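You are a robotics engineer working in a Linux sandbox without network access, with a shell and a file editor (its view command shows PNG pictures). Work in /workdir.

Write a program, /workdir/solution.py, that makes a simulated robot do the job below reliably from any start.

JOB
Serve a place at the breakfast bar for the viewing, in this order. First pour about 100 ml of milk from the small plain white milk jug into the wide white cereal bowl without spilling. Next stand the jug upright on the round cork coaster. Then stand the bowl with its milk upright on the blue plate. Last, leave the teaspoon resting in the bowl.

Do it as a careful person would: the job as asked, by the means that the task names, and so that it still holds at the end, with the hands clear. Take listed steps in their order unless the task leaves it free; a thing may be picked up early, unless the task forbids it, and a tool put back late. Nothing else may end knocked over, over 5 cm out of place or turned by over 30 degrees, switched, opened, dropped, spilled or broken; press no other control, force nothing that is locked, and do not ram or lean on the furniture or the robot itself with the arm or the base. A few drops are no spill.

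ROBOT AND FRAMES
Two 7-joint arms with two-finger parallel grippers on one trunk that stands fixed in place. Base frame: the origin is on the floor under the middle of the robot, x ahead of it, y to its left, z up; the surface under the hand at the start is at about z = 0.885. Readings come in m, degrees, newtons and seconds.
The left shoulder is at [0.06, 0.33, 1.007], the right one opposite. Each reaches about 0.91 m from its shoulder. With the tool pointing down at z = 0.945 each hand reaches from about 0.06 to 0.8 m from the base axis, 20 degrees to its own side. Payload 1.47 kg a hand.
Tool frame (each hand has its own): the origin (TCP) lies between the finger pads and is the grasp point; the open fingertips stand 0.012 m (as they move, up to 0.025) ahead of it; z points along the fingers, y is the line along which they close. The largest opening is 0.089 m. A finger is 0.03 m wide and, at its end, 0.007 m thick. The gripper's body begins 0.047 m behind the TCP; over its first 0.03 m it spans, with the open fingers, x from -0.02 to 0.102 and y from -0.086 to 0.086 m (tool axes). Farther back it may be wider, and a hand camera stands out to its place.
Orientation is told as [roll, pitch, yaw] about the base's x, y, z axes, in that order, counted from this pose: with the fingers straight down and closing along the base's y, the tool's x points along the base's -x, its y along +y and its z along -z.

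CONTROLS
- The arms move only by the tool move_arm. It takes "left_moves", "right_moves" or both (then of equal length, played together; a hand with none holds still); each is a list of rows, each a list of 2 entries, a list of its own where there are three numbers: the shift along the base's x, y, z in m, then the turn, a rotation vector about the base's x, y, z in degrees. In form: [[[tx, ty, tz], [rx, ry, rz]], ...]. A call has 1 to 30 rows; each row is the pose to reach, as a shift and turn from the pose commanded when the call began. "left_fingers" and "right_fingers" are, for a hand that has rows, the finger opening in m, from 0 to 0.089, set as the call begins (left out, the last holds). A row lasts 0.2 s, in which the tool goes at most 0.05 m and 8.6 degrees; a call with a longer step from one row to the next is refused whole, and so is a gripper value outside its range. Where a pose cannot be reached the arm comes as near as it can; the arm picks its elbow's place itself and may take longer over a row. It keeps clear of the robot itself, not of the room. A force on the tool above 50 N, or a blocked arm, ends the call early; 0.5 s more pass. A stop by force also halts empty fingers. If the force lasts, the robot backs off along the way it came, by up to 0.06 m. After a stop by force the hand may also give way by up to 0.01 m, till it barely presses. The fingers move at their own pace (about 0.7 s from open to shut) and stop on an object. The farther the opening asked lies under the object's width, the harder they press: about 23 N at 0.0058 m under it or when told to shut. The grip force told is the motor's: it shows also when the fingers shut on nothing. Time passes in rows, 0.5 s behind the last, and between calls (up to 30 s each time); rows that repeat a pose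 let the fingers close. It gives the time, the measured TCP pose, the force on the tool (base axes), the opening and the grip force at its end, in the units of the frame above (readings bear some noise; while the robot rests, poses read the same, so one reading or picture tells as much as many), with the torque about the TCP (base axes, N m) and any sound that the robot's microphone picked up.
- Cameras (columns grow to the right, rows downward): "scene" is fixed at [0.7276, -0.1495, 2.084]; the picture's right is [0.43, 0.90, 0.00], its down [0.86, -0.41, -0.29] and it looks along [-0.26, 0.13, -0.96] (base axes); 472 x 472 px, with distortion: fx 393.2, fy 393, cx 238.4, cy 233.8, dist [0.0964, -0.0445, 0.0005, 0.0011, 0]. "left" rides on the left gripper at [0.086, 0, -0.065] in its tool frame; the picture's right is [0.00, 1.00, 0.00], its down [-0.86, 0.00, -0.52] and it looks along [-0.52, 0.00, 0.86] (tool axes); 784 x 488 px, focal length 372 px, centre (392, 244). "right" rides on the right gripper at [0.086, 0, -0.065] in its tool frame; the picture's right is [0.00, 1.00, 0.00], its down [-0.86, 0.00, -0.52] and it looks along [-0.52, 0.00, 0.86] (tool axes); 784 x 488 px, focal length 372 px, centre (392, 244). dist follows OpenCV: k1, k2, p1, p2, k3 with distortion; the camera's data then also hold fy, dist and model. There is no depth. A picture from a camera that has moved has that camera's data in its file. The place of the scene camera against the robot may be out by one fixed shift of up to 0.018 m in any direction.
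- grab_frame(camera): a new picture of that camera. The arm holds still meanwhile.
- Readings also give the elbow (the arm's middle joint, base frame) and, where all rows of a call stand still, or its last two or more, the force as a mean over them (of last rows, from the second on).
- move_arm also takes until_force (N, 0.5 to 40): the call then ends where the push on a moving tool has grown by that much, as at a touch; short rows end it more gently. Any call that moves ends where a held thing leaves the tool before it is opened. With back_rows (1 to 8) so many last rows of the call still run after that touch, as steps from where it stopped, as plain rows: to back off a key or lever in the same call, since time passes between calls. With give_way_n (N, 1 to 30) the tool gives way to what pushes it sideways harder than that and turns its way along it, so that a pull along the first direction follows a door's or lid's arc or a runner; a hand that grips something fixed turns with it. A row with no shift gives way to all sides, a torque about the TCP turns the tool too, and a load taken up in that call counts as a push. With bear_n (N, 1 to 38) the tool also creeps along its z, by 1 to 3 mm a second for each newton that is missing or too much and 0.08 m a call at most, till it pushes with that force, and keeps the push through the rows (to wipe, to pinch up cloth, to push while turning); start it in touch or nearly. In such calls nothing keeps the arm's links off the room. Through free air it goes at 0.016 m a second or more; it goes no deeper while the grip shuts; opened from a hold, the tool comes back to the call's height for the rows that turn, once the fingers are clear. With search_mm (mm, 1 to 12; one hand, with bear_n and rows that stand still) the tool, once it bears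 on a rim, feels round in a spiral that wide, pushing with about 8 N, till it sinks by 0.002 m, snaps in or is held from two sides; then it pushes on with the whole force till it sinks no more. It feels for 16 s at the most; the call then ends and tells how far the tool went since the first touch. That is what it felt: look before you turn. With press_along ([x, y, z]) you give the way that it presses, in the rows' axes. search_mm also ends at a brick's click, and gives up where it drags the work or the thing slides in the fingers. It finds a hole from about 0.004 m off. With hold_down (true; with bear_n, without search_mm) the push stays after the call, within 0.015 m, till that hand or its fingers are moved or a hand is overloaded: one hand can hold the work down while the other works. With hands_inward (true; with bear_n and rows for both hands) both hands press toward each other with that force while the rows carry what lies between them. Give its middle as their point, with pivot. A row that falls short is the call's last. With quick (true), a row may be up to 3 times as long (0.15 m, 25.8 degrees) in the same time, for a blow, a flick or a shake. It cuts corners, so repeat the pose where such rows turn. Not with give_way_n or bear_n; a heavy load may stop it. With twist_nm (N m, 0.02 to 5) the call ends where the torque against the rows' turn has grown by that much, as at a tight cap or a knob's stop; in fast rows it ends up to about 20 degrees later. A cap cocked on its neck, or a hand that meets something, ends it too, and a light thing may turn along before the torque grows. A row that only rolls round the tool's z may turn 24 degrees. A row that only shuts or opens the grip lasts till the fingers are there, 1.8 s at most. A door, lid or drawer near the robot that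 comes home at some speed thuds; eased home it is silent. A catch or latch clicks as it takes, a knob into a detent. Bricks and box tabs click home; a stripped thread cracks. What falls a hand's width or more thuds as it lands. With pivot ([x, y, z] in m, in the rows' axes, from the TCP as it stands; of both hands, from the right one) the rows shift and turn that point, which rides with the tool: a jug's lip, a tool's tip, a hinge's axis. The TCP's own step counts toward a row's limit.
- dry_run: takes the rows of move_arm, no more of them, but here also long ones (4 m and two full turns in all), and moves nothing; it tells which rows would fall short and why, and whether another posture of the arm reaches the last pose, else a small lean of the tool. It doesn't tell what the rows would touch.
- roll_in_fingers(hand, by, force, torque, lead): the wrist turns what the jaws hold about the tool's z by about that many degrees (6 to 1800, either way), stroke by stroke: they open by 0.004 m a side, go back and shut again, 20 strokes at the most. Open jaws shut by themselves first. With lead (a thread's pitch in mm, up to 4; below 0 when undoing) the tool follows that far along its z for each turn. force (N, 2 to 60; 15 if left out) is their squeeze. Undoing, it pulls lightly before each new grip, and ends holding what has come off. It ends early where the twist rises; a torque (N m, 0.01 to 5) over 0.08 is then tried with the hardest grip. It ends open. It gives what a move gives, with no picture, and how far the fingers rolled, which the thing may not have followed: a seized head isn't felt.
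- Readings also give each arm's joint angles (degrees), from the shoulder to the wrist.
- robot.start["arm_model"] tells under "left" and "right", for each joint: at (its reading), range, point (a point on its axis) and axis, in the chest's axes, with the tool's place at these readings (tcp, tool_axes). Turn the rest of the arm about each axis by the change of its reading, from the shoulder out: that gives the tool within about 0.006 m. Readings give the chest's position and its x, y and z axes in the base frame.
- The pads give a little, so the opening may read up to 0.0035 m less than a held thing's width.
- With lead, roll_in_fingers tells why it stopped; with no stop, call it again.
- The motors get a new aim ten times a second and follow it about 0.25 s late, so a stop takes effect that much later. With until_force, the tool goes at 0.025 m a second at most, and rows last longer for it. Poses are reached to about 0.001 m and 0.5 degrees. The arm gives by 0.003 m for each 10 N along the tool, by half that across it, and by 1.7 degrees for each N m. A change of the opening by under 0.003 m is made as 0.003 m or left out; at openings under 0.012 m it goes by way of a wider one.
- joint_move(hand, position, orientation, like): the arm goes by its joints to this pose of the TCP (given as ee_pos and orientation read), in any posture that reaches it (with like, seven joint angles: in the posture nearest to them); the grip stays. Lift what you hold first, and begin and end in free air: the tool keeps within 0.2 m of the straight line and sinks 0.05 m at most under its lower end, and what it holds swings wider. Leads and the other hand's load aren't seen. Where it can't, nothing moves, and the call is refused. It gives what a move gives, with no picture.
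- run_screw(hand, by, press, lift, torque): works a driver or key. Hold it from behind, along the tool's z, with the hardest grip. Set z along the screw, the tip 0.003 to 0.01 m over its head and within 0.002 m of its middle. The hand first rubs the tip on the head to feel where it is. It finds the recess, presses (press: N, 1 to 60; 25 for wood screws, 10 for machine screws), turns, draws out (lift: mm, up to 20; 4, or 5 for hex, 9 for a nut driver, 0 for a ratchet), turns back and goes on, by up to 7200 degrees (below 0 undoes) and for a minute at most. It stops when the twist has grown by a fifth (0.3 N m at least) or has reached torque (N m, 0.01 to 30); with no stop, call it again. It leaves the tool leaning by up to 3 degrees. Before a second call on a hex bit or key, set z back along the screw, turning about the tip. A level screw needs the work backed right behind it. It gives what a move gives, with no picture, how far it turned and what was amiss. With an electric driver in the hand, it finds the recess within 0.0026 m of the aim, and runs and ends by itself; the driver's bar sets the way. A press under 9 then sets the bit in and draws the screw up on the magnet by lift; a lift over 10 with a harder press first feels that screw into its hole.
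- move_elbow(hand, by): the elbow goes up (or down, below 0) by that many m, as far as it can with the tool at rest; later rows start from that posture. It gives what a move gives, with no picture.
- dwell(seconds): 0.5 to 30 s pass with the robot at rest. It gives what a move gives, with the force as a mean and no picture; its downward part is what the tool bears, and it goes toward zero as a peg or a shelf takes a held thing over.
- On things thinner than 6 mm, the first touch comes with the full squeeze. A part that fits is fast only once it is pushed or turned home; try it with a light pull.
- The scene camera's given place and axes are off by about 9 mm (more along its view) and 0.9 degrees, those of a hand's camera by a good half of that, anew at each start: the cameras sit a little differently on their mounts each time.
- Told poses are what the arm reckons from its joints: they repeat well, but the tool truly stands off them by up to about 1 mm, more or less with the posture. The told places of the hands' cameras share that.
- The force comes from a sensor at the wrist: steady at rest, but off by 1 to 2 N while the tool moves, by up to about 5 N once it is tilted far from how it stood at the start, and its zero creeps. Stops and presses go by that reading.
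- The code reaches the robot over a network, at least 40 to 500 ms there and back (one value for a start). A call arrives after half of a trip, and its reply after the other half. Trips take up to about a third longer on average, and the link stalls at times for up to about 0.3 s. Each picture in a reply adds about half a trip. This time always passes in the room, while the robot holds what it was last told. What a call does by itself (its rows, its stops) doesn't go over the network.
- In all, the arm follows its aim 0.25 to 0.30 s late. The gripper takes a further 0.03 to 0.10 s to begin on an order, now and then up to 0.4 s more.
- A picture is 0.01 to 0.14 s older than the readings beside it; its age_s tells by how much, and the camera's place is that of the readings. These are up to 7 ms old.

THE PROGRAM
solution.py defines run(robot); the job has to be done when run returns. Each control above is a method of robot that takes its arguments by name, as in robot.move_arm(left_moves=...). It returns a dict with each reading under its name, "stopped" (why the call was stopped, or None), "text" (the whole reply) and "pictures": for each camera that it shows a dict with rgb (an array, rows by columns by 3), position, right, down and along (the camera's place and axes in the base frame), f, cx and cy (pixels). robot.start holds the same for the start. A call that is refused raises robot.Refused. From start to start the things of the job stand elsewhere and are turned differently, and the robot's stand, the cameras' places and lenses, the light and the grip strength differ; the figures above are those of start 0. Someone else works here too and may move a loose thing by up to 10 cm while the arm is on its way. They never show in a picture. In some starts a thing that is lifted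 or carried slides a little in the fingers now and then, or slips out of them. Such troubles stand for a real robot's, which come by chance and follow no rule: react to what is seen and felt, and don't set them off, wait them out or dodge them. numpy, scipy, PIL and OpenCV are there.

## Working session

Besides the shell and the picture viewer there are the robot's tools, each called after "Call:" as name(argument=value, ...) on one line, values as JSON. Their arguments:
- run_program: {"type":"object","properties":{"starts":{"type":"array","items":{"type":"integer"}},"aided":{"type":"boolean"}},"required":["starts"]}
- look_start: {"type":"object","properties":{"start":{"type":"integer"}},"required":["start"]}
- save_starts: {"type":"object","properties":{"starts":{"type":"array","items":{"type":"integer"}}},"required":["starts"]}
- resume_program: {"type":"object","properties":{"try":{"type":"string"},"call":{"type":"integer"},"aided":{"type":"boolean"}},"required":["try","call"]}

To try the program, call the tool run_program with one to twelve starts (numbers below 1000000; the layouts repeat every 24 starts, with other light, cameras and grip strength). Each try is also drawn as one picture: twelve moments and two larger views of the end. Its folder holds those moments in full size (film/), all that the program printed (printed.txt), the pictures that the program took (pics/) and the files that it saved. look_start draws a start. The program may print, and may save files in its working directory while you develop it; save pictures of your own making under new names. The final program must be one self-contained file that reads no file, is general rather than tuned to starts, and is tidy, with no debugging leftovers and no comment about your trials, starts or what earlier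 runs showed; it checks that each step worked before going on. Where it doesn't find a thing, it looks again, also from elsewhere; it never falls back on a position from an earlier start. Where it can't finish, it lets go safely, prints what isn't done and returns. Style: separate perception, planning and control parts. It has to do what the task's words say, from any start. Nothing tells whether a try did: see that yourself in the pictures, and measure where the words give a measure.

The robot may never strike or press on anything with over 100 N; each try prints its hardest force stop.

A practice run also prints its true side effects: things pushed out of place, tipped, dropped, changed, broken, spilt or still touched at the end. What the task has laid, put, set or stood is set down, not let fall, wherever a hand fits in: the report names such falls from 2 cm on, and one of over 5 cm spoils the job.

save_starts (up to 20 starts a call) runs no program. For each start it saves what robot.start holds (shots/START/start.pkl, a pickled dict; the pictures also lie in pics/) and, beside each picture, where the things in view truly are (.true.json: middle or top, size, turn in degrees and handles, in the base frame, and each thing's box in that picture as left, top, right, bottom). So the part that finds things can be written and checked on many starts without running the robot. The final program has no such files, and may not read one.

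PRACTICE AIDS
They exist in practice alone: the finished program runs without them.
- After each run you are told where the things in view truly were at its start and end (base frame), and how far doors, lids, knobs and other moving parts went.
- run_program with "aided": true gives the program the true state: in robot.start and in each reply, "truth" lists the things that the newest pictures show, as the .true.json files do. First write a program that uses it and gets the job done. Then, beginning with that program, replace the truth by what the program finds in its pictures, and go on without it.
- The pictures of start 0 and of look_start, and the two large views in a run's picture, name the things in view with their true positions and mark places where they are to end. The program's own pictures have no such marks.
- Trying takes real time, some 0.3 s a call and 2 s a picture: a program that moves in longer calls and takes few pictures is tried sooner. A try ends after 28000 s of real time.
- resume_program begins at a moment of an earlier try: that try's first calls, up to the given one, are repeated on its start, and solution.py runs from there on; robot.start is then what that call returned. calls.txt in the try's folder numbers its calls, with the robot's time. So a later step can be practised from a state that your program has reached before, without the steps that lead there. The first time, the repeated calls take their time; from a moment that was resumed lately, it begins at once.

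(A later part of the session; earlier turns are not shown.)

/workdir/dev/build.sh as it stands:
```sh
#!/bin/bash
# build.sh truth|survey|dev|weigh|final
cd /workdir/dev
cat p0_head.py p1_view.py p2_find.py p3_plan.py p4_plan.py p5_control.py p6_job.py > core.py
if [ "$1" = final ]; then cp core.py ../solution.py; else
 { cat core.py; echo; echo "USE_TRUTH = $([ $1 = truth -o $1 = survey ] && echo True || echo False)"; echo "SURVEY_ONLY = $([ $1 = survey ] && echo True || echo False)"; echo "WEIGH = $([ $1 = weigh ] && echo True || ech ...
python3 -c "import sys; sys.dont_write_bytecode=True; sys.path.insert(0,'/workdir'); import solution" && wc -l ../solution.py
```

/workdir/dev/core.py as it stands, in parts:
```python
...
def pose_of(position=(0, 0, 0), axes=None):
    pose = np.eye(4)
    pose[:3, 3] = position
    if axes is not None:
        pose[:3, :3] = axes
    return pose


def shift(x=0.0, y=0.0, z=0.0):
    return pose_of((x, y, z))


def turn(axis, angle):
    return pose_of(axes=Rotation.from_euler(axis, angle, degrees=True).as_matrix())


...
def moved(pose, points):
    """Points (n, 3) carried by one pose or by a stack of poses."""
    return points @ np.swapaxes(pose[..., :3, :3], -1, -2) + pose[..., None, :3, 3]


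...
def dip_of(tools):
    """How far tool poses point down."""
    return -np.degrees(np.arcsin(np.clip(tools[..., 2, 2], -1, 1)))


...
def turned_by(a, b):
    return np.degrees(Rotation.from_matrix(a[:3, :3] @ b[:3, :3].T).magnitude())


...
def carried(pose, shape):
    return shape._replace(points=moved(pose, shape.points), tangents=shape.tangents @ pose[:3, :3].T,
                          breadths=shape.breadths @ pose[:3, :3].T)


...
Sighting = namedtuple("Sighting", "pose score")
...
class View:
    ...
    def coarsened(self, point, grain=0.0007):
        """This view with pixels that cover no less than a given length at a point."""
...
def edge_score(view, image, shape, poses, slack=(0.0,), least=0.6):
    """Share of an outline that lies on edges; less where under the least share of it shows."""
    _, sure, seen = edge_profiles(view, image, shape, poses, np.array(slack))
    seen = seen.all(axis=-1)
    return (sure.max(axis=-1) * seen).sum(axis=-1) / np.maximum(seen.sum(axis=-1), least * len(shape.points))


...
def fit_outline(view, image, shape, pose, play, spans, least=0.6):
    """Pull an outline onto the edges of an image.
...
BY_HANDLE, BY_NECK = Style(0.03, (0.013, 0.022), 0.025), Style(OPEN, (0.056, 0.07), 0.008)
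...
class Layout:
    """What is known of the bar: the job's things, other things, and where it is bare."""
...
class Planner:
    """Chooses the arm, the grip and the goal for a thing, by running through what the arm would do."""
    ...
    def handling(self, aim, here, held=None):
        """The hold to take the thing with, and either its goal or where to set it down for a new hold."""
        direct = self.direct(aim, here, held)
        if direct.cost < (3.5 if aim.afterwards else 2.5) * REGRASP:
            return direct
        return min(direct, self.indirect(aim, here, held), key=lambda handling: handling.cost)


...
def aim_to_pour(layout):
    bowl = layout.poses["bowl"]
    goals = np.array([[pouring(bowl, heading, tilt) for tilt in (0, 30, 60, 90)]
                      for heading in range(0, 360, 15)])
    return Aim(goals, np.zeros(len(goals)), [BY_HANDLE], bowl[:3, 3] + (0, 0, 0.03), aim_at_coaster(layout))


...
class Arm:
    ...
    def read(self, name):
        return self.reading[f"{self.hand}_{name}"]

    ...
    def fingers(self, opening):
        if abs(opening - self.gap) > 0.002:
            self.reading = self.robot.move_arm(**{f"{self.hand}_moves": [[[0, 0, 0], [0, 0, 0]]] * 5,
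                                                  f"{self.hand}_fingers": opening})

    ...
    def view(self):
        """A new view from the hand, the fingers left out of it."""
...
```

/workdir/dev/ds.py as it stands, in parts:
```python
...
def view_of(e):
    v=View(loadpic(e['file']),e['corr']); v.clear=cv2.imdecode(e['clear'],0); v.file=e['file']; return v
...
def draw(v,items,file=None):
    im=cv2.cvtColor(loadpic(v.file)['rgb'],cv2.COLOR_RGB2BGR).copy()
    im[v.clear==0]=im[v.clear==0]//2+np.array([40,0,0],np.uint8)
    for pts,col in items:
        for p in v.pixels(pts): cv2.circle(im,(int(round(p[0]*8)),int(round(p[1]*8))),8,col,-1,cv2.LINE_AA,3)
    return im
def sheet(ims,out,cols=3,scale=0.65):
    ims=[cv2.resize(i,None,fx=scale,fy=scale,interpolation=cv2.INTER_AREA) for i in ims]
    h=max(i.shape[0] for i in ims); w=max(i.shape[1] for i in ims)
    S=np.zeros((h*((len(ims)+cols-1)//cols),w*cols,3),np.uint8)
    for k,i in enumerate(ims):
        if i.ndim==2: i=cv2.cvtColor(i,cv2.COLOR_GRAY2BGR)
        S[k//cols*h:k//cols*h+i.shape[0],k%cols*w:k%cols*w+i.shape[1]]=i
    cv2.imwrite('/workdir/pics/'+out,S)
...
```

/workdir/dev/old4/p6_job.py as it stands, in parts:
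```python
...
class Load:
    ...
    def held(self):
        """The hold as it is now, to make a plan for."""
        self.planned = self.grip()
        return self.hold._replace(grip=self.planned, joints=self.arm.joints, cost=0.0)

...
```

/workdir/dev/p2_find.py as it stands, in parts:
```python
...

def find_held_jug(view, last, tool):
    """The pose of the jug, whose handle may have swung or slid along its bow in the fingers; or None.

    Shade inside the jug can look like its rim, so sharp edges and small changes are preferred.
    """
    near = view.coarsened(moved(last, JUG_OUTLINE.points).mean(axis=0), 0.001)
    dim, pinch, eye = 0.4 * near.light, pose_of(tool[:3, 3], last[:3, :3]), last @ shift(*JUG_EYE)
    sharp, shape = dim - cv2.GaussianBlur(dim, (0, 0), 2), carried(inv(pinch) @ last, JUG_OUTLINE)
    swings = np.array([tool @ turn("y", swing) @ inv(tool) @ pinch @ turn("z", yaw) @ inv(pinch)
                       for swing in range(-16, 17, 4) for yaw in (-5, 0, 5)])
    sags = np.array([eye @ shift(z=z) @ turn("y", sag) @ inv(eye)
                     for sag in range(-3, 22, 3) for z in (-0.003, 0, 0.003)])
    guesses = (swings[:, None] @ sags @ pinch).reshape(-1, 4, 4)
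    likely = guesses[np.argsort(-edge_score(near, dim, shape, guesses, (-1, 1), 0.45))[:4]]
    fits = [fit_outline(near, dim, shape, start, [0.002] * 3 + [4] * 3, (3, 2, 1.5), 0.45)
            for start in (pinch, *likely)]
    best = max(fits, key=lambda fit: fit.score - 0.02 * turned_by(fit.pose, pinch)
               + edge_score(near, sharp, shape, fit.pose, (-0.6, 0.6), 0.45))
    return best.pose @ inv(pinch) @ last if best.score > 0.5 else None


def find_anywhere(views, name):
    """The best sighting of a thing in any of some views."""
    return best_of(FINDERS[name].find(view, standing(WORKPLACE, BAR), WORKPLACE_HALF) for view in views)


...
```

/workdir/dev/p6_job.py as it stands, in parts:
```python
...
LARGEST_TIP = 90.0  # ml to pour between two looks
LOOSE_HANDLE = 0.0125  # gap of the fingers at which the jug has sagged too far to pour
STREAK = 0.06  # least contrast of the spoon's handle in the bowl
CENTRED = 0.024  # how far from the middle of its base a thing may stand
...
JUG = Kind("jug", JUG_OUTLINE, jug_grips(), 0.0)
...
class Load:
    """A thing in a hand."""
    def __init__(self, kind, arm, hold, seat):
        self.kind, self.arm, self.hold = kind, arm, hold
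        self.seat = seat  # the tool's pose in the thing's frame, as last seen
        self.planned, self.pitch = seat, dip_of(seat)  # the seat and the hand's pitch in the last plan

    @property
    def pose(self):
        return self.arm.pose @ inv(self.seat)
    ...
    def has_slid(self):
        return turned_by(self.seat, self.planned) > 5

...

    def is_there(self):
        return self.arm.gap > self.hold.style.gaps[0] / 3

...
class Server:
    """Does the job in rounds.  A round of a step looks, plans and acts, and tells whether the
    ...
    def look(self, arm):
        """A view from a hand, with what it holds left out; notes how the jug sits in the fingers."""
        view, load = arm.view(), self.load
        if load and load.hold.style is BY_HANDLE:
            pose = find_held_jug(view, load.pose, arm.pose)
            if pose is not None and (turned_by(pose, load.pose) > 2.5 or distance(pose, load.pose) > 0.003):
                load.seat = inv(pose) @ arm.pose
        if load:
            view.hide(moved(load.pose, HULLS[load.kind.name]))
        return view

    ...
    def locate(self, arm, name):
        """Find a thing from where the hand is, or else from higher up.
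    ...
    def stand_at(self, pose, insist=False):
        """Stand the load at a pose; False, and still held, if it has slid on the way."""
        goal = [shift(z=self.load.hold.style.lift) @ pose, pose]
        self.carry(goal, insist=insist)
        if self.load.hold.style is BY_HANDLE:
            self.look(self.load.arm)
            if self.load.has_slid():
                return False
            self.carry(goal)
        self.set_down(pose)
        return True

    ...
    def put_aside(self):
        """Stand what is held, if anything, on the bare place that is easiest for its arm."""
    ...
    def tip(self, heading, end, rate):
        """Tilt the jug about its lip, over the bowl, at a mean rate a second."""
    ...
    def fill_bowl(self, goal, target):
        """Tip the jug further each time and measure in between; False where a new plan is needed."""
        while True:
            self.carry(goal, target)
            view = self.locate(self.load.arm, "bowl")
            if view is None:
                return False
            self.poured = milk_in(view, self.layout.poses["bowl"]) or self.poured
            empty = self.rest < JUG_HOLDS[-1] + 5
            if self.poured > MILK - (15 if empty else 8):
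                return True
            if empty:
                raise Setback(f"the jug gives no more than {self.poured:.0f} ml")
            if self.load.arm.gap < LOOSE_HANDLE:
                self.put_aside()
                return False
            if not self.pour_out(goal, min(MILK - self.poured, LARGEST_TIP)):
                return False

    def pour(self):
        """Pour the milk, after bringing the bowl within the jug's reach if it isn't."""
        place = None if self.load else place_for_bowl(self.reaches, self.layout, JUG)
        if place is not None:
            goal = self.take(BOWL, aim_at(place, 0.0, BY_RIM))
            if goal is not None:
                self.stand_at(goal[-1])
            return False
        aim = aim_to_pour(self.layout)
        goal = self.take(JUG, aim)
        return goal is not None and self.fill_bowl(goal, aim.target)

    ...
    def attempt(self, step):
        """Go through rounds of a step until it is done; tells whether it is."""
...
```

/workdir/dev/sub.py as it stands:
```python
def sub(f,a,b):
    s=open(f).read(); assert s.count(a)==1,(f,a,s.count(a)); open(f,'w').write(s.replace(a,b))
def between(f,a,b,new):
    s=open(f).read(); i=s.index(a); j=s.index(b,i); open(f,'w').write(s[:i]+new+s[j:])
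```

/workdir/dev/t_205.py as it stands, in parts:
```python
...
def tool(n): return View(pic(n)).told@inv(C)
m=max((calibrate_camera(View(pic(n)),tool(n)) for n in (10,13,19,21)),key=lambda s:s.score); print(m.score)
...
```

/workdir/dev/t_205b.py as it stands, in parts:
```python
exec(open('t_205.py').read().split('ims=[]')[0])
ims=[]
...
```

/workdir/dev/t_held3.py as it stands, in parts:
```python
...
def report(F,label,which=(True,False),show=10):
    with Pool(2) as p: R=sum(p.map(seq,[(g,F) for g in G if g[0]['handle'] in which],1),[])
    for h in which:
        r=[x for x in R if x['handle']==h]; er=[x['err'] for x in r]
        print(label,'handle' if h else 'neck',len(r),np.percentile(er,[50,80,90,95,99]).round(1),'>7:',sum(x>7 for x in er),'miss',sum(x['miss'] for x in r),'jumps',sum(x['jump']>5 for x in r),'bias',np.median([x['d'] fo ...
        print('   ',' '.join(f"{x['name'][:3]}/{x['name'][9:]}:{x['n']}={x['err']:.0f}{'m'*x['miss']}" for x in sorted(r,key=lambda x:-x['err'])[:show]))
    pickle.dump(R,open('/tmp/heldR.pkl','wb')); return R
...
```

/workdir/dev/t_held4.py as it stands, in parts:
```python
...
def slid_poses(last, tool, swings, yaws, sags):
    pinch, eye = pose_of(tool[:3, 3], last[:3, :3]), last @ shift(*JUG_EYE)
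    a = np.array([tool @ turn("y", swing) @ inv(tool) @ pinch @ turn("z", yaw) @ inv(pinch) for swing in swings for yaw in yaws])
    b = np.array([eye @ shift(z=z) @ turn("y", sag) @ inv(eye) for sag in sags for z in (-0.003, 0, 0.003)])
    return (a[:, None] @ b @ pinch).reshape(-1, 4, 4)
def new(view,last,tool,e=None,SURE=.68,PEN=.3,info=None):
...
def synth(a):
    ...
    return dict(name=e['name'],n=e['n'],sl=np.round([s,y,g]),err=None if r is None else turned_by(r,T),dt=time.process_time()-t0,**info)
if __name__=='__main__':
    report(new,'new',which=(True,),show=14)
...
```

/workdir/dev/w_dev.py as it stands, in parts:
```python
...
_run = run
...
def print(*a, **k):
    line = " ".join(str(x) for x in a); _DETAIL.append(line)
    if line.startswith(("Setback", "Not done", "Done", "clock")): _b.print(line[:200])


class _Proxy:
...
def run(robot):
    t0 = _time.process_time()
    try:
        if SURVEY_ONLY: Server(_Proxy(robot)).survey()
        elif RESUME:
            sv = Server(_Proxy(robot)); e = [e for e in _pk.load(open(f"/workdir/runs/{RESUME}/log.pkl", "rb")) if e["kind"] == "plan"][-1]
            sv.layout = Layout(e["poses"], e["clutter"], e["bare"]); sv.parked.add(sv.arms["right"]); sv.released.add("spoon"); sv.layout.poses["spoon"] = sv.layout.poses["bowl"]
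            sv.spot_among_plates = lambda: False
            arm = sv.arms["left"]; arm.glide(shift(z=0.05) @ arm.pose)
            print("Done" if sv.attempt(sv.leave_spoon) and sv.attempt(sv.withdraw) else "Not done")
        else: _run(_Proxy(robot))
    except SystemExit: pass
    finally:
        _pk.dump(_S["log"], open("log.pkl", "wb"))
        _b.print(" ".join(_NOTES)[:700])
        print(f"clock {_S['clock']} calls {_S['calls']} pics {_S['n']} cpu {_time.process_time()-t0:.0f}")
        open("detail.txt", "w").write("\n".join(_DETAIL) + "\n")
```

```bash
cd /workdir/dev; export OMP_NUM_THREADS=1 OPENBLAS_NUM_THREADS=1; python3 - <<'EOF'
import pickle,collections
from ds import *
E=pickle.load(open('/tmp/held.pkl','rb'))
for e in E:
    if e['out'][0] is None and e['name']>'036': print(e['name'],e['n'],round(e['out'][1],2),round(e['cost'],1),e['truth']['milk jug']['tilt'],round(turned_by(e['args'][0],e['T'])))
EOF
grep -n "in hand\|held jug\|GAP\|PLAN\|TIP" ../runs/043_start118/detail.txt | sed -n 1,80p | cut -c1-140 | tail -42
cat > t_held5.py <<'EOF'
from t_held4 import *
import t_held4
def always(v,l,t,e=None,info=None): return new(v,l,t,SURE=2,info=info)
_n=new
def synth2(a):
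    t_held4.new=lambda v,l,t,info: _n(v,l,t,SURE=2,info=info)
    return synth(a)
if __name__=='__main__':
    report(always,'always',which=(True,),show=14)
    H=[e for e in E if e['handle']][::4]
    with Pool(2) as p: R=p.map(synth2,list(enumerate(H)))
    print(len(R),'miss',sum(r['err'] is None for r in R),'bad',sum((r['err'] or 0)>8 for r in R),np.mean([r['dt'] for r in R]))
    for r in R:
        if r['err'] is None or r['err']>10: print(r['name'],r['n'],r['sl'],r['err'],round(r['score'],2))
EOF
time python3 t_held5.py
```

```text
042_start105 36 0.52 3.0 27 18
042_start105 37 0.44 3.6 21 21
042_start106 13 0.48 0.8 19 8
042_start114 14 0.54 0.2 16 2
043_start118 25 0.78 0.7 15 9
15:[10] t=20 PLAN jug left pitch 24 skew 90 cost 14.2 goal (0.5868,-0.3341,0.978) h-135
22:   [29] pic9 in hand s0.88 turn [-6.  5.  4.] tilt 16 true 15
23:   pic9 held jug tilt 15/16 off [  5. -15. -15.] gap 0.016
25:[29] t=92 PLAN jug left pitch 17 skew 84 cost 13.8 goal (0.5863,-0.3353,0.979) h-135
26:   [31] pic10 in hand s0.87 turn [0. 0. 0.] tilt 14 true 13
27:   pic10 held jug tilt 13/15 off [  7. -11. -13.] gap 0.016
31:   [35] pic11 in hand s0.82 turn [0. 0. 0.] tilt 1 true 1
32:   pic11 held jug tilt 1/1 off [-1. -2. -2.] gap 0.0157
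33:   [44] TIP 90 rest 215->125 weighed 0
35:   [47] pic12 in hand s0.86 turn [-0. -0. -1.] tilt 15 true 15
36:   pic12 held jug tilt 15/15 off [  7. -12. -13.] gap 0.0157
40:   [51] pic13 in hand s0.80 turn [-0.  1.  0.] tilt 1 true 1
41:   pic13 held jug tilt 1/0 off [-1. -2. -3.] gap 0.0157
42:   [60] TIP 90 rest 125->34 weighed 45
44:   [63] pic14 in hand s0.87 turn [-1.  0. -1.] tilt 15 true 14
45:   pic14 held jug tilt 14/15 off [  7. -12. -12.] gap 0.0157
49:   [67] pic15 in hand s0.81 turn [-1.  1. -0.] tilt 2 true 0
50:   pic15 held jug tilt 0/0 off [-0. -2. -2.] gap 0.0157
51:   [76] TIP 19 rest 34->14 weighed 52
53:   [79] pic16 in hand s0.87 turn [-1.  0. -1.] tilt 16 true 15
54:   pic16 held jug tilt 15/15 off [  7. -12. -13.] gap 0.0157
57:[79] t=184 PLAN jug left pitch 17 skew 84 cost 5.4 goal (0.8075,-0.2306,0.911) h-90
59:   [82] pic17 in hand s0.85 turn [-1.  1.  0.] tilt 15 true 15
60:   pic17 held jug tilt 15/15 off [ 12.  -4. -14.] gap 0.0157
65:[83] t=191 PLAN jug left pitch 17 skew 84 cost 9.3 stop (0.8127,-0.0424,0.885) h-60
67:   [86] pic18 in hand s0.84 turn [-1.  1.  0.] tilt 1 true 1
68:   pic18 held jug tilt 1/0 off [ 1. -2. -4.] gap 0.0157
72:[97] t=218 PLAN jug right pitch 24 skew 90 cost 3.9 goal (0.8185,-0.2330,0.911) h-75
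79:   [117] pic25 in hand s0.78 MISS true 15
80:   pic25 held jug tilt 15/8 off [ 10.   2. -16.] gap 0.0154
83:   [120] pic26 in hand s0.87 turn [-5.  7.  5.] tilt 9 true 8
84:   pic26 held jug tilt 8/9 off [  7.  -6. -10.] gap 0.0154
85:[120] t=263 PLAN jug right pitch 24 skew 82 cost 3.1 goal (0.8187,-0.2331,0.911) h-75
87:   [123] pic27 in hand s0.88 turn [ 0. -0.  0.] tilt 13 true 14
88:   pic27 held jug tilt 14/14 off [ 12.  -0. -12.] gap 0.0154
91:   [126] pic28 in hand s0.88 turn [0. 0. 1.] tilt 6 true 6
92:   pic28 held jug tilt 6/6 off [ 5. -1. -5.] gap 0.0154
98:[138] t=290 PLAN bowl right pitch 70 skew -80 cost 0.3 goal (0.4978,0.0132,0.918) h60
110:[168] t=348 PLAN spoon left pitch 75 skew 0 cost 2.7 goal (0.5588,0.2594,0.910) h-102
always handle 861 [2.1 3.3 4.  4.9 7.5] >7: 10 miss 1 jumps 114 bias [0.2 0.8 0.2] lip [2.5 5.5 7.5] 0.52s
    043/118:25=14 042/114:18=11 029/5:33=9 029/5:34=9 033/80:19=9 032/22:11=8 028/6:28=8 040/100:17=8 033/73:21=8 035/85:15=7 040/98:12=7m 035/85:20=7 042/114:19=7 029/19:18=6
216 miss 1 bad 10 0.5673209059722223
040_start98 12 [-7. 11. 11.] None 0.5
048_start138 18 [  2. -25.  22.] 10.190527042191876 0.78
real	5m3.886s
user	9m48.473s
sys	0m11.041s
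```

```bash
cd /workdir/dev; export OMP_NUM_THREADS=1 OPENBLAS_NUM_THREADS=1; cat > t_held6.py <<'EOF'
from t_held4 import *
ims=[]
for e in E:
    if (e['name'],e['n']) in [('043_start118',25),('042_start114',18),('040_start98',12),('042_start106',13),('042_start114',14),('042_start105',36)]:
        v=view_of(e); last,tool=e['args']; info={}; r=new(v,last,tool,info=info,SURE=2)
        near = v.coarsened(moved(last, JUG_OUTLINE.points).mean(axis=0), 0.001); dim=.4*near.light; sharp=dim - cv2.GaussianBlur(dim, (0, 0), 2)
        pinch=pose_of(tool[:3,3],last[:3,:3]); shape=carried(inv(pinch)@last,JUG_OUTLINE)
        f=fit_outline(near,dim,shape,e['T']@inv(last)@pinch,[.002]*3+[4]*3,(3,2,1.5),.45)
        print(e['name'],e['n'],info,r is not None and round(turned_by(r,e['T'])),'from truth',round(f.score,2),round(edge_score(near, sharp, shape, f.pose, (-0.6, 0.6), 0.45),2),round(turned_by(f.pose,pinch)), r is not None and (round(edge_score(near, sharp, JUG_OUTLINE, r, (-0.6, 0.6), 0.45),2),round(turned_by(r,last))))
        ims.append(draw(v,[(moved(last,JUG_OUTLINE.points),(0,0,255)),(moved(e['T'],JUG_OUTLINE.points),(0,255,0))]+([(moved(r,JUG_OUTLINE.points),(255,0,0))] if r is not None else [])))
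sheet(ims,'s.png',2,.8)
EOF
python3 t_held6.py
```

```text
040_start98 12 {'score': np.float64(0.6216638366603752), 'stage': 1} 3 from truth 0.52 0.71 5 (np.float64(0.73), 2)
042_start105 36 {'score': np.float64(0.8511735791296602), 'stage': 1} 2 from truth 0.86 0.84 19 (np.float64(0.84), 19)
042_start106 13 {'score': np.float64(0.8266912874559271), 'stage': 1} 2 from truth 0.8 0.84 9 (np.float64(0.87), 10)
042_start114 14 {'score': np.float64(0.5842773434088757), 'stage': 1} 2 from truth 0.55 0.74 2 (np.float64(0.76), 3)
042_start114 18 {'score': np.float64(0.7550371082903288), 'stage': 1} 18 from truth 0.73 0.8 18 (np.float64(0.56), 1)
043_start118 25 {'score': np.float64(0.7316527182809426), 'stage': 1} 14 from truth 0.84 0.83 9 (np.float64(0.59), 18)
```

View /workdir/pics/s.png

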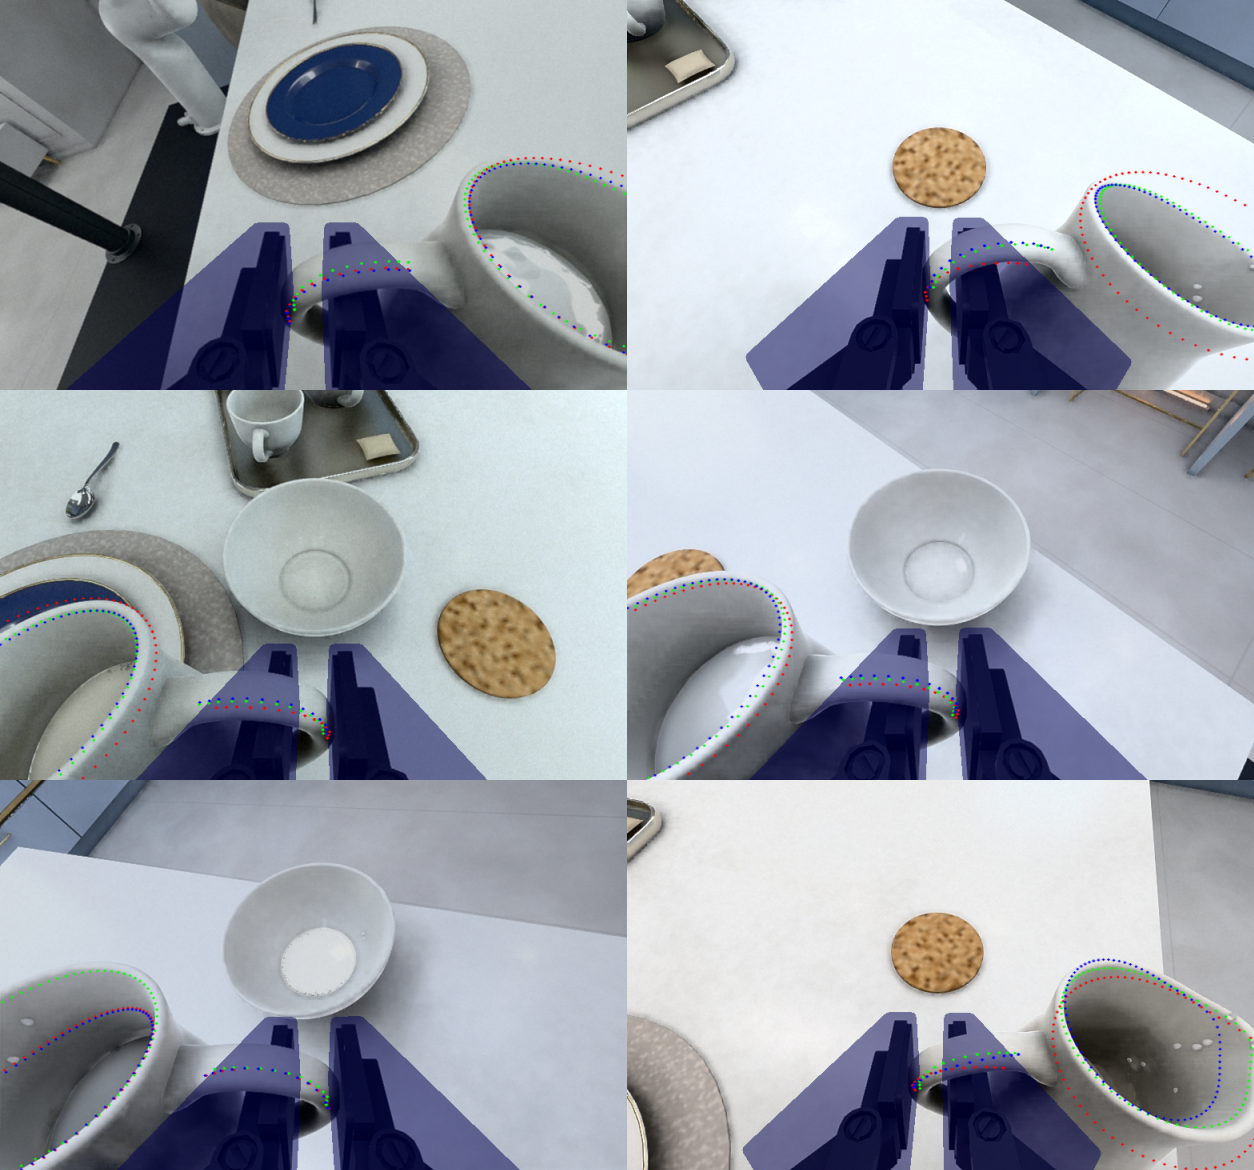

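```bash
cd /workdir/dev; export OMP_NUM_THREADS=1 OPENBLAS_NUM_THREADS=1; cat > t_held7.py <<'EOF'
from t_held4 import *
import t_held4, functools
def new2(view,last,tool,e=None,info=None,GS='sharp',N=6,REFIT=False,WS=1.0,PEN=.3):
    near = view.coarsened(moved(last, JUG_OUTLINE.points).mean(axis=0), 0.001)
    dim, pinch = 0.4 * near.light, pose_of(tool[:3, 3], last[:3, :3])
    sharp, shape = dim - cv2.GaussianBlur(dim, (0, 0), 2), carried(inv(pinch) @ last, JUG_OUTLINE)
    def merit(fit):
        return fit.score - PEN * np.tanh(turned_by(fit.pose, pinch) * .02 / PEN) + WS*edge_score(near, sharp, shape, fit.pose, (-0.6, 0.6), 0.45)
    F=lambda start: fit_outline(near, dim, shape, start, [0.002] * 3 + [4] * 3, (3, 2, 1.5), 0.45)
    fits=[F(pinch)]
    img={'sharp':sharp,'dim':dim,'mid':dim-cv2.GaussianBlur(dim,(0,0),4)}[GS]
    for k,ranges in enumerate(((range(-16, 17, 4), (-5, 0, 5), range(-3, 22, 3)), (range(-36, 37, 4), range(-36, 37, 6), range(-12, 29, 4)))):
        guesses = slid_poses(last, tool, *ranges)
        scores=np.concatenate([edge_score(near, img, shape, part, (-1, 1), 0.45) for part in np.array_split(guesses,len(guesses)//700+1)])
        fits += [F(start) for start in guesses[np.argsort(-scores)[:N]]]
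        best=max(fits,key=merit)
        if REFIT: best=max(best,F(best.pose),key=merit)
        if best.score>.7 and turned_by(best.pose,pinch)<5: break
    if info is not None: info.update(score=best.score,stage=k)
    return best.pose @ inv(pinch) @ last if best.score > 0.5 else None
def synth2(a):
    F,a=a; t_held4.new=F; return synth(a)
if __name__=='__main__':
  for kw in (dict(GS='mid'),dict(GS='sharp'),dict(GS='mid',REFIT=True,WS=1.5)):
    F=functools.partial(new2,**kw); report(F,str(kw),which=(True,),show=8)
    H=[e for e in E if e['handle']][::5]
    with Pool(2) as p: R=p.map(synth2,[(F,a) for a in enumerate(H)])
    print(len(R),'miss',sum(r['err'] is None for r in R),'bad',sum((r['err'] or 0)>8 for r in R),'med',np.median([r['err'] or 99 for r in R]).round(1),[(r['name'],r['n'],round(r['err'])) for r in R if (r['err'] or 0)>10])
EOF
time python3 t_held7.py
```

```text
{'GS': 'mid'} handle 861 [2.1 3.1 3.8 4.9 7.3] >7: 14 miss 0 jumps 106 bias [0.2 0.9 0.2] lip [2.4 5.3 6.7] 0.13s
    033/73:21=9 029/5:33=9 029/5:34=9 033/73:19=9 035/86:16=8 048/138:16=8 028/6:28=8 035/86:15=7
173 miss 0 bad 15 med 2.6 [('041_start123', 9, 13), ('042_start103', 41, 10), ('042_start115', 19, 11), ('042_start116', 17, 10), ('048_start138', 18, 16)]
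{'GS': 'sharp'} handle 861 [2.2 3.1 4.1 5.2 7.2] >7: 11 miss 0 jumps 102 bias [0.2 0.8 0.3] lip [2.5 5.4 7.1] 0.12s
    029/5:33=13 029/5:34=12 033/73:20=10 032/22:11=8 028/6:28=8 048/138:16=8 029/5:32=8 035/86:15=7
173 miss 0 bad 9 med 2.7 [('033_start73', 10, 12), ('042_start116', 17, 10), ('048_start138', 18, 16)]
{'GS': 'mid', 'REFIT': True, 'WS': 1.5} handle 861 [2.  3.  3.8 4.6 6.3] >7: 5 miss 0 jumps 98 bias [0.2 0.9 0.1] lip [2.3 5.1 6.6] 0.13s
    042/114:22=9 029/5:33=9 029/5:34=9 028/6:28=8 035/71:28=7 033/73:16=7 042/114:23=7 043/120:9=7
173 miss 0 bad 12 med 2.6 [('041_start123', 9, 13), ('042_start103', 41, 10), ('042_start115', 19, 11), ('042_start116', 17, 10), ('048_start138', 18, 14)]
real	5m58.708s
user	11m35.463s
sys	0m11.647s
```

```bash
cd /workdir/dev; export OMP_NUM_THREADS=1 OPENBLAS_NUM_THREADS=1; cat sub.py; python3 - <<'EOF'
from sub import *
between('p2_find.py','def find_held_jug(','def find_anywhere(','''def slides(last, tool, swings, yaws, sags):
    """Moves by which the jug's handle swings, twists and slides along its bow in the fingers."""
    pinch, eye = pose_of(tool[:3, 3], last[:3, :3]), last @ shift(*JUG_EYE)
    turns = np.array([tool @ turn("y", swing) @ inv(tool) @ pinch @ turn("z", yaw) @ inv(pinch)
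                      for swing in swings for yaw in yaws])
    drops = np.array([eye @ shift(z=z) @ turn("y", sag) @ inv(eye)
                      for sag in sags for z in (-0.003, 0, 0.003)])
    return (turns[:, None] @ drops).reshape(-1, 4, 4)


def find_held_jug(view, last, tool):
    """The pose of the jug in the fingers, or None; it is looked for farther off unless it has clearly stayed.

    Shade inside the jug can look like its rim, so sharp edges and small changes are preferred.
    """
    near = view.coarsened(moved(last, JUG_OUTLINE.points).mean(axis=0), 0.001)
    dim, pinch = 0.4 * near.light, pose_of(tool[:3, 3], last[:3, :3])
    sharp, crisp = (dim - cv2.GaussianBlur(dim, (0, 0), blur) for blur in (2, 4))
    shape = carried(inv(pinch) @ last, JUG_OUTLINE)

    def fitted(start):
        return fit_outline(near, dim, shape, start, [0.002] * 3 + [4] * 3, (3, 2, 1.5), 0.45)

    def merit(fit):
        return (fit.score + 1.5 * edge_score(near, sharp, shape, fit.pose, (-0.6, 0.6), 0.45)
                - 0.3 * np.tanh(turned_by(fit.pose, pinch) / 15))

    best = fitted(pinch)
    for angles in ((range(-16, 17, 4), (-5, 0, 5), range(-3, 22, 3)),
                   (range(-36, 37, 4), range(-36, 37, 6), range(-12, 29, 4))):
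        guesses = slides(last, tool, *angles) @ pinch
        scores = np.concatenate([edge_score(near, crisp, shape, part, (-1, 1), 0.45)
                                 for part in np.array_split(guesses, 10)])
        best = max(best, *map(fitted, guesses[np.argsort(-scores)[:6]]), key=merit)
        best = max(best, fitted(best.pose), key=merit)
        if best.score > 0.7 and turned_by(best.pose, pinch) < 5:
            break
    return best.pose @ inv(pinch) @ last if best.score > 0.5 else None


''')
sub('p6_job.py','''LOOSE_HANDLE = 0.0125  # gap of the fingers at which the jug has sagged too far to pour
''','''LOOSE_HANDLE, ASKEW = 0.0125, 25.0  # the fingers' gap, and the jug's angle to them, that bar a pour
''')
sub('p6_job.py','''        self.planned, self.pitch = seat, dip_of(seat)  # the seat and the hand's pitch in the last plan

''','''        self.planned, self.pitch = seat, dip_of(seat)  # the seat and the hand's pitch in the last plan
        self.seen = True  # whether the last look showed how it sits

''')
sub('p6_job.py','''    def is_there(self):''','''    def can_pour(self):
        return self.seen and self.arm.gap > LOOSE_HANDLE and abs(self.seat[0, 1]) > np.cos(np.radians(ASKEW))

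    def is_there(self):''')
sub('p6_job.py','''            if pose is not None and (turned_by(pose, load.pose) > 2.5''','''            load.seen = pose is not None
            if load.seen and (turned_by(pose, load.pose) > 2.5''')
sub('p6_job.py','''        if self.load.has_slid():
            return False
        self.tip(heading, min''','''        if self.load.has_slid() or not self.load.can_pour():
            return False
        self.tip(heading, min''')
sub('p6_job.py','''            if self.load.arm.gap < LOOSE_HANDLE:
                self.put_aside()
                return False
            if not self.pour_out''','''            if not self.load.can_pour() or not self.pour_out''')
sub('p6_job.py','''        place = None if self.load else place_for_bowl''','''        if self.load and self.load.hold.style is BY_HANDLE and not self.load.can_pour():
            self.put_aside()
        place = None if self.load else place_for_bowl''')
EOF
sed -n '/def pour_out/,/def stand_on/p' p6_job.py; python3 - <<'EOF'
from t_held3 import *
a=np.array([np.degrees(np.arccos(abs((inv(e['T'])@e['args'][1])[0,1]))) for e in E if e['handle']]); print(np.percentile(a,[50,80,90,95,99,100]))
report(base,'base',which=(True,))
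EOF
```

```text
def sub(f,a,b):
    s=open(f).read(); assert s.count(a)==1,(f,a,s.count(a)); open(f,'w').write(s.replace(a,b))
def between(f,a,b,new):
    s=open(f).read(); i=s.index(a); j=s.index(b,i); open(f,'w').write(s[:i]+new+s[j:])
    def pour_out(self, goal, amount):
        """Tip the jug so far that no more than some ml can run out, and back; False if it has slid before."""
        arm, heading = self.load.arm, heading_of(goal[0])
        brim, tilt = tilt_for(self.rest), tilt_for(self.rest - amount)
        self.carry(goal)
        before = arm.weight()
        self.look(arm)
        if self.load.has_slid() or not self.load.can_pour():
            return False
        self.tip(heading, min(brim, tilt - 6), 18)
        for stage in (tilt - 5, tilt):
            self.tip(heading, stage, 6)
        self.robot.dwell(seconds=2.0)
        self.tip(heading, 0, 18)
        self.poured += max(before - arm.weight(), 0) / MILK_WEIGHT
        return True

    def fill_bowl(self, goal, target):
        """Tip the jug further each time and measure in between; False where a new plan is needed."""
        while True:
            self.carry(goal, target)
            view = self.locate(self.load.arm, "bowl")
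            if view is None:
                return False
            self.poured = milk_in(view, self.layout.poses["bowl"]) or self.poured
            empty = self.rest < JUG_HOLDS[-1] + 5
            if self.poured > MILK - (15 if empty else 8):
                return True
            if empty:
                raise Setback(f"the jug gives no more than {self.poured:.0f} ml")
            if not self.load.can_pour() or not self.pour_out(goal, min(MILK - self.poured, LARGEST_TIP)):
                return False

    def pour(self):
        """Pour the milk, after bringing the bowl within the jug's reach if it isn't."""
        if self.load and self.load.hold.style is BY_HANDLE and not self.load.can_pour():
            self.put_aside()
        place = None if self.load else place_for_bowl(self.reaches, self.layout, JUG)
        if place is not None:
            goal = self.take(BOWL, aim_at(place, 0.0, BY_RIM))
            if goal is not None:
                self.stand_at(goal[-1])
            return False
        aim = aim_to_pour(self.layout)
        goal = self.take(JUG, aim)
        return goal is not None and self.fill_bowl(goal, aim.target)

    def stand_on(self, kind, base, aim):
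[ 6.8705 10.55   14.3106 17.8891 29.0977 38.8475]
base handle 861 [2.  3.  3.8 4.6 6.3] >7: 4 miss 0 jumps 98 bias [0.2 0.9 0.2] lip [2.3 5.1 6.6] 0.12s
    042/114:22=9 029/5:34=9 028/6:28=8 035/71:28=7 033/73:16=7 042/114:23=7 043/120:9=7 042/114:16=6 042/107:17=6 032/22:11=6
```

```bash
cd /workdir/dev; export OMP_NUM_THREADS=1 OPENBLAS_NUM_THREADS=1; python3 - <<'EOF'
from sub import *
sub('p6_job.py','''        if self.load and self.load.hold.style is BY_HANDLE and not self.load.can_pour():
            self.put_aside()
''','')
sub('p6_job.py','''            if not self.load.can_pour() or not self.pour_out''','''            if not self.load.can_pour():
                self.put_aside()
                return False
            if not self.pour_out''')
between('w_dev.py','        elif RESUME:','        else: _run(','''        elif RESUME:
            sv = Server(_Proxy(robot)); e = [e for e in _pk.load(open(f"/workdir/runs/{RESUME}/log.pkl", "rb")) if e["kind"] == "plan"][0]
            sv.layout = Layout(e["poses"], e["clutter"], e["bare"]); sv.parked.add(sv.arms["left"]); arm = sv.arms["right"]
            seat, mount = _pk.load(open("/tmp/seat.pkl", "rb")); arm.mount = Sighting(mount, 0.99)
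            hold = Planner(sv.reaches, sv.layout, JUG).handling(aim_to_pour(sv.layout), sv.layout.poses["jug"]).hold
            sv.load = Load(JUG, arm, hold, seat); sv.locate(arm, "bowl")
            print("Done" if sv.attempt(sv.pour) and sv.attempt(sv.stand_jug) and sv.attempt(sv.withdraw) else "Not done")
''')
exec(open('t_205.py').read().split('ims=[]')[0])
pickle.dump((seat,m.pose),open('/tmp/seat.pkl','wb'))
EOF
./build.sh resume 050_start205
```

```text
[[-0.0006 -0.8556 -0.5176  0.0869]
 [ 1.     -0.0003 -0.0007 -0.0014]
 [ 0.0004 -0.5176  0.8556 -0.0644]
 [ 0.      0.      0.      1.    ]]
0.9967163576261788
0.9123935343152318 [[ 0.9343  0.3564  0.      0.7764]
 [-0.3564  0.9343  0.      0.0406]
 [ 0.      0.      1.      0.8849]
 [ 0.      0.      0.      1.    ]]
[[-0.0045  0.9994 -0.0326 -0.0663]
 [ 0.4062  0.0316  0.9133 -0.0046]
 [ 0.9138 -0.0092 -0.4062  0.0632]
 [ 0.      0.      0.      1.    ]] 23.965016123190647
2338 ../solution.py
```

Call:
resume_program(try="049_start205", call=27, aided=true)

```text
start 205: the program ran to its end; ended at 298 s after 121 calls; force stops 0; side effects: none; picture: runs/052_start205/film.png
truly, at the start (base frame, m): milk jug middle [0.759, 0.05, 0.935], turned 161.0 degrees; cereal bowl middle [0.505, -0.202, 0.919], turned -145.0 degrees; coaster middle [0.848, -0.086, 0.888], turned -89.0 degrees; side plate middle [0.4, 0.115, 0.903], turned -90.0 degrees; teaspoon middle [0.332, 0.421, 0.892], turned -176.0 degrees; dinner plate middle [0.4, 0.115, 0.899], turned -90.0 degrees; round place mat middle [0.4, 0.115, 0.886], turned -90.0 degrees
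truly, at the end (base frame, m): milk jug middle [0.842, -0.103, 0.941], turned -112.0 degrees; cereal bowl middle [0.671, 0.123, 0.919], turned -102.0 degrees; coaster middle [0.848, -0.086, 0.888], turned -89.0 degrees; side plate middle [0.4, 0.115, 0.903], turned -90.0 degrees; teaspoon middle [0.332, 0.421, 0.892], turned -176.0 degrees
Done
[R3] held@1:turn41 [h3] ml0/0.17 FAIL [bowl] [R3] gj14.3 held@14:turn12 [h2] ml0/0.13 r125w15 ml10/0.66 r35w86 [h2] ml94/0.89 [h1]
clock 298.2 calls 121 pics 28 cpu 22
```

```bash
cd /workdir; cut -c1-150 runs/052_start205/detail.txt | head -70
```

```text
[0] t=0 PLAN jug right pitch 24 skew 90 cost 3.2 goal (0.4201,-0.1968,0.978) h0
   [1] pic1 in hand s0.80 turn [-20.  20.  30.] tilt 34 true 33
   pic1 held jug tilt 33/34 off [ 13.  29. -31.] gap 0.0143
   [1] pic1 bowl:  (0.5048,-0.2037,0.885) h0 s0.70 d7 err [-0.2 -1.7 -0.2] 0
[1] t=0 PLAN jug right pitch 11 skew 59 cost 2.9 goal (0.4304,-0.2467,0.978) h30
   [3] pic2 in hand s0.85 turn [-0. -0.  0.] tilt 32 true 32
   pic2 held jug tilt 32/32 off [  0.  31. -29.] gap 0.0143
   [3] pic2 bowl:  (0.5048,-0.2034,0.885) h0 s0.66 d0 err [-0.2 -1.4 -0.4] 0
   pic2 MILK None [0.0115 0.1722]
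   [3] way 0.36/0.25 s1.2 foot mm [96 57 25 25 25 25 25 25 25 32 42 25] [  -7   50    0   68   71  102 -137]
   [6] pic3 in hand s0.92 turn [0. 0. 0.] tilt 11 true 10
   pic3 held jug tilt 10/11 off [-4. 11. -9.] gap 0.0143
   [9] release jug dz 4.0 gap 0.0143
   [12] pic4 close jug 0.75 d3.1 true-exp [1.8 5.2 0. ] -6 tilt 0
   [15] pic5 close jug 0.73 d0.7 true-exp [-0.5  2.4  0. ] -10 tilt 0
   [16] FAIL fell short
BOWL to (0.6700,0.1200,0.885) h0
[18] t=101 PLAN bowl left pitch 70 skew -0 cost 0.2 goal (0.6700,0.1200,0.905) h45
   [24] pic6 bowl:  (0.5047,-0.2025,0.885) h0 s0.81 d1 err [-0.3 -0.5  0.4] 0
   [26] pic7 bowl:  (0.5042,-0.2025,0.886) h0 s0.82 d0 err [-0.8 -0.5  0.5] 0
   [30] pic8 close bowl 0.74 d0.2 true-exp [ 0.8  0.5 -0.5] 0 tilt 0
   [32] pic9 close bowl 0.58 d0.9 true-exp [ 0.8  0.5 -0.5] 0 tilt 0
   [33] shut gap 0.0122 force 28.4 F [-0.4, -0.5, -0.1] z 0.9467
   [34] way 0.37/0.33 s0.2 foot mm [21 20 20 20 20 20 23 23 23 23 23 20] [ 40  25 -10  87 -17  64  -8]
   [37] release bowl dz 3.0 gap 0.0119
[41] t=152 PLAN jug right pitch 18 skew -90 cost 2.6 goal (0.6477,0.0369,0.978) h75
   [47] pic10 jug:  (0.7087,-0.1149,0.885) h40 s0.92 d2 err [1.3 0.8 0.5] 0
   [49] pic11 jug:  (0.7065,-0.1147,0.886) h40 s0.91 d2 err [-0.9  1.   1.1] 0
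   [53] pic12 close jug 0.92 d0.3 true-exp [-0.  -1.3 -1.1] -0 tilt 0
   [55] pic13 close jug 0.80 d0.7 true-exp [-0.  -1.3 -1.1] -0 tilt 0
   [56] shut gap 0.0163 force 27.6 F [-1.1, 0.5, -0.3] z 0.9500
   [57] way 0.50/0.33 s1.3 foot mm [25 25 25 34 48 48 48 48 48 48 63 99] [ 60  28   0  83 -63  67 102]
   [60] GAP ('jug', 0.016) -> 0.0143
   [61] pic14 in hand s0.69 turn [9. 7. 3.] tilt 24 true 23
   pic14 held jug tilt 23/24 off [ 23.   2. -22.] gap 0.0143
   [61] pic14 bowl:  (0.6715,0.1235,0.886) h0 s0.81 d4 err [0.5 0.5 0.9] 0
[61] t=198 PLAN jug right pitch 11 skew -91 cost 2.2 goal (0.6493,0.0405,0.979) h75
   [63] pic15 in hand s0.76 turn [-0.  0.  0.] tilt 23 true 22
   pic15 held jug tilt 22/23 off [ 21.  -4. -17.] gap 0.0143
   [63] pic15 bowl:  (0.6713,0.1237,0.886) h0 s0.83 d0 err [0.3 0.7 1.4] 0
   pic15 MILK None [0.0115 0.1341]
   [63] way 0.22/0.20 s1.2 foot mm [106  96  96  95  95  94  94  94  94  94  94  94] [ 56  17 -14 110 -97  56 135]
   [67] pic16 in hand s0.81 turn [-2. -0. -1.] tilt 1 true 1
   pic16 held jug tilt 1/2 off [ 4.  1. -3.] gap 0.0143
   [76] TIP 90 rest 215->125 weighed 15
   [76] way 0.22/0.20 s1.3 foot mm [ 95  95  95  95  95  95  96  96  96  97  98 106] [ 60  29   1  81 -63  69 109]
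   [79] pic17 in hand s0.77 turn [-0.  0.  0.] tilt 23 true 22
   pic17 held jug tilt 22/23 off [ 21.  -3. -18.] gap 0.0143
   [79] pic17 bowl:  (0.6708,0.1238,0.887) h0 s0.82 d1 err [-0.2  0.8  1.6] 0
   pic17 MILK 9.916666666666668 [0.0115 0.6622]
   [79] way 0.22/0.20 s1.2 foot mm [107  97  96  96  95  95  94  94  94  94  94  94] [ 57  17 -15 110 -97  56 135]
   [83] pic18 in hand s0.85 turn [ 1.  1. -3.] tilt 4 true 4
   pic18 held jug tilt 4/4 off [ 5.  0. -5.] gap 0.0143
   [86] pic19 in hand s0.74 turn [-1.  0. -0.] tilt 55 true 55
   pic19 held jug tilt 55/54 off [ 17.  45. -35.] gap 0.0139
   [91] pic20 in hand s0.83 turn [-1. -0. -1.] tilt 72 true 73
   pic20 held jug tilt 73/73 off [ 21.  55. -40.] gap 0.0143
   [94] pic21 in hand s0.87 turn [ 3.  3. -1.] tilt 7 true 7
   pic21 held jug tilt 7/7 off [ 8.  2. -8.] gap 0.0139
   [95] TIP 90 rest 125->35 weighed 86
   [95] way 0.22/0.19 s1.4 foot mm [ 92  92  93  93  94  94  95  95  96  98 104 108] [ 59  24   1  89 -65  63 113]
   [98] pic22 in hand s0.92 turn [1. 1. 1.] tilt 29 true 28
   pic22 held jug tilt 28/28 off [ 24.  -4. -22.] gap 0.0139
   [98] pic22 bowl:  (0.6709,0.1238,0.887) h0 s0.87 d0 err [-0.1  0.8  1.9] 0
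[98] t=262 PLAN jug right pitch 11 skew -87 cost 2.4 goal (0.6486,0.0407,0.980) h75
   [100] pic23 in hand s0.92 turn [1. 1. 0.] tilt 29 true 28
   pic23 held jug tilt 28/28 off [ 25.  -5. -21.] gap 0.0139
   [100] pic23 bowl:  (0.6702,0.1237,0.887) h0 s0.85 d1 err [-0.8  0.7  2.1] 0
   pic23 MILK 94.00000000000011 [0.028  0.8904]
[100] t=264 PLAN jug right pitch 11 skew -87 cost 1.1 goal (0.8482,-0.0811,0.911) h60
```

```bash
cd /workdir/dev; mkdir -p old9; cp p*.py w_dev.py old9/; ./build.sh dev
```

```text
2338 ../solution.py
```

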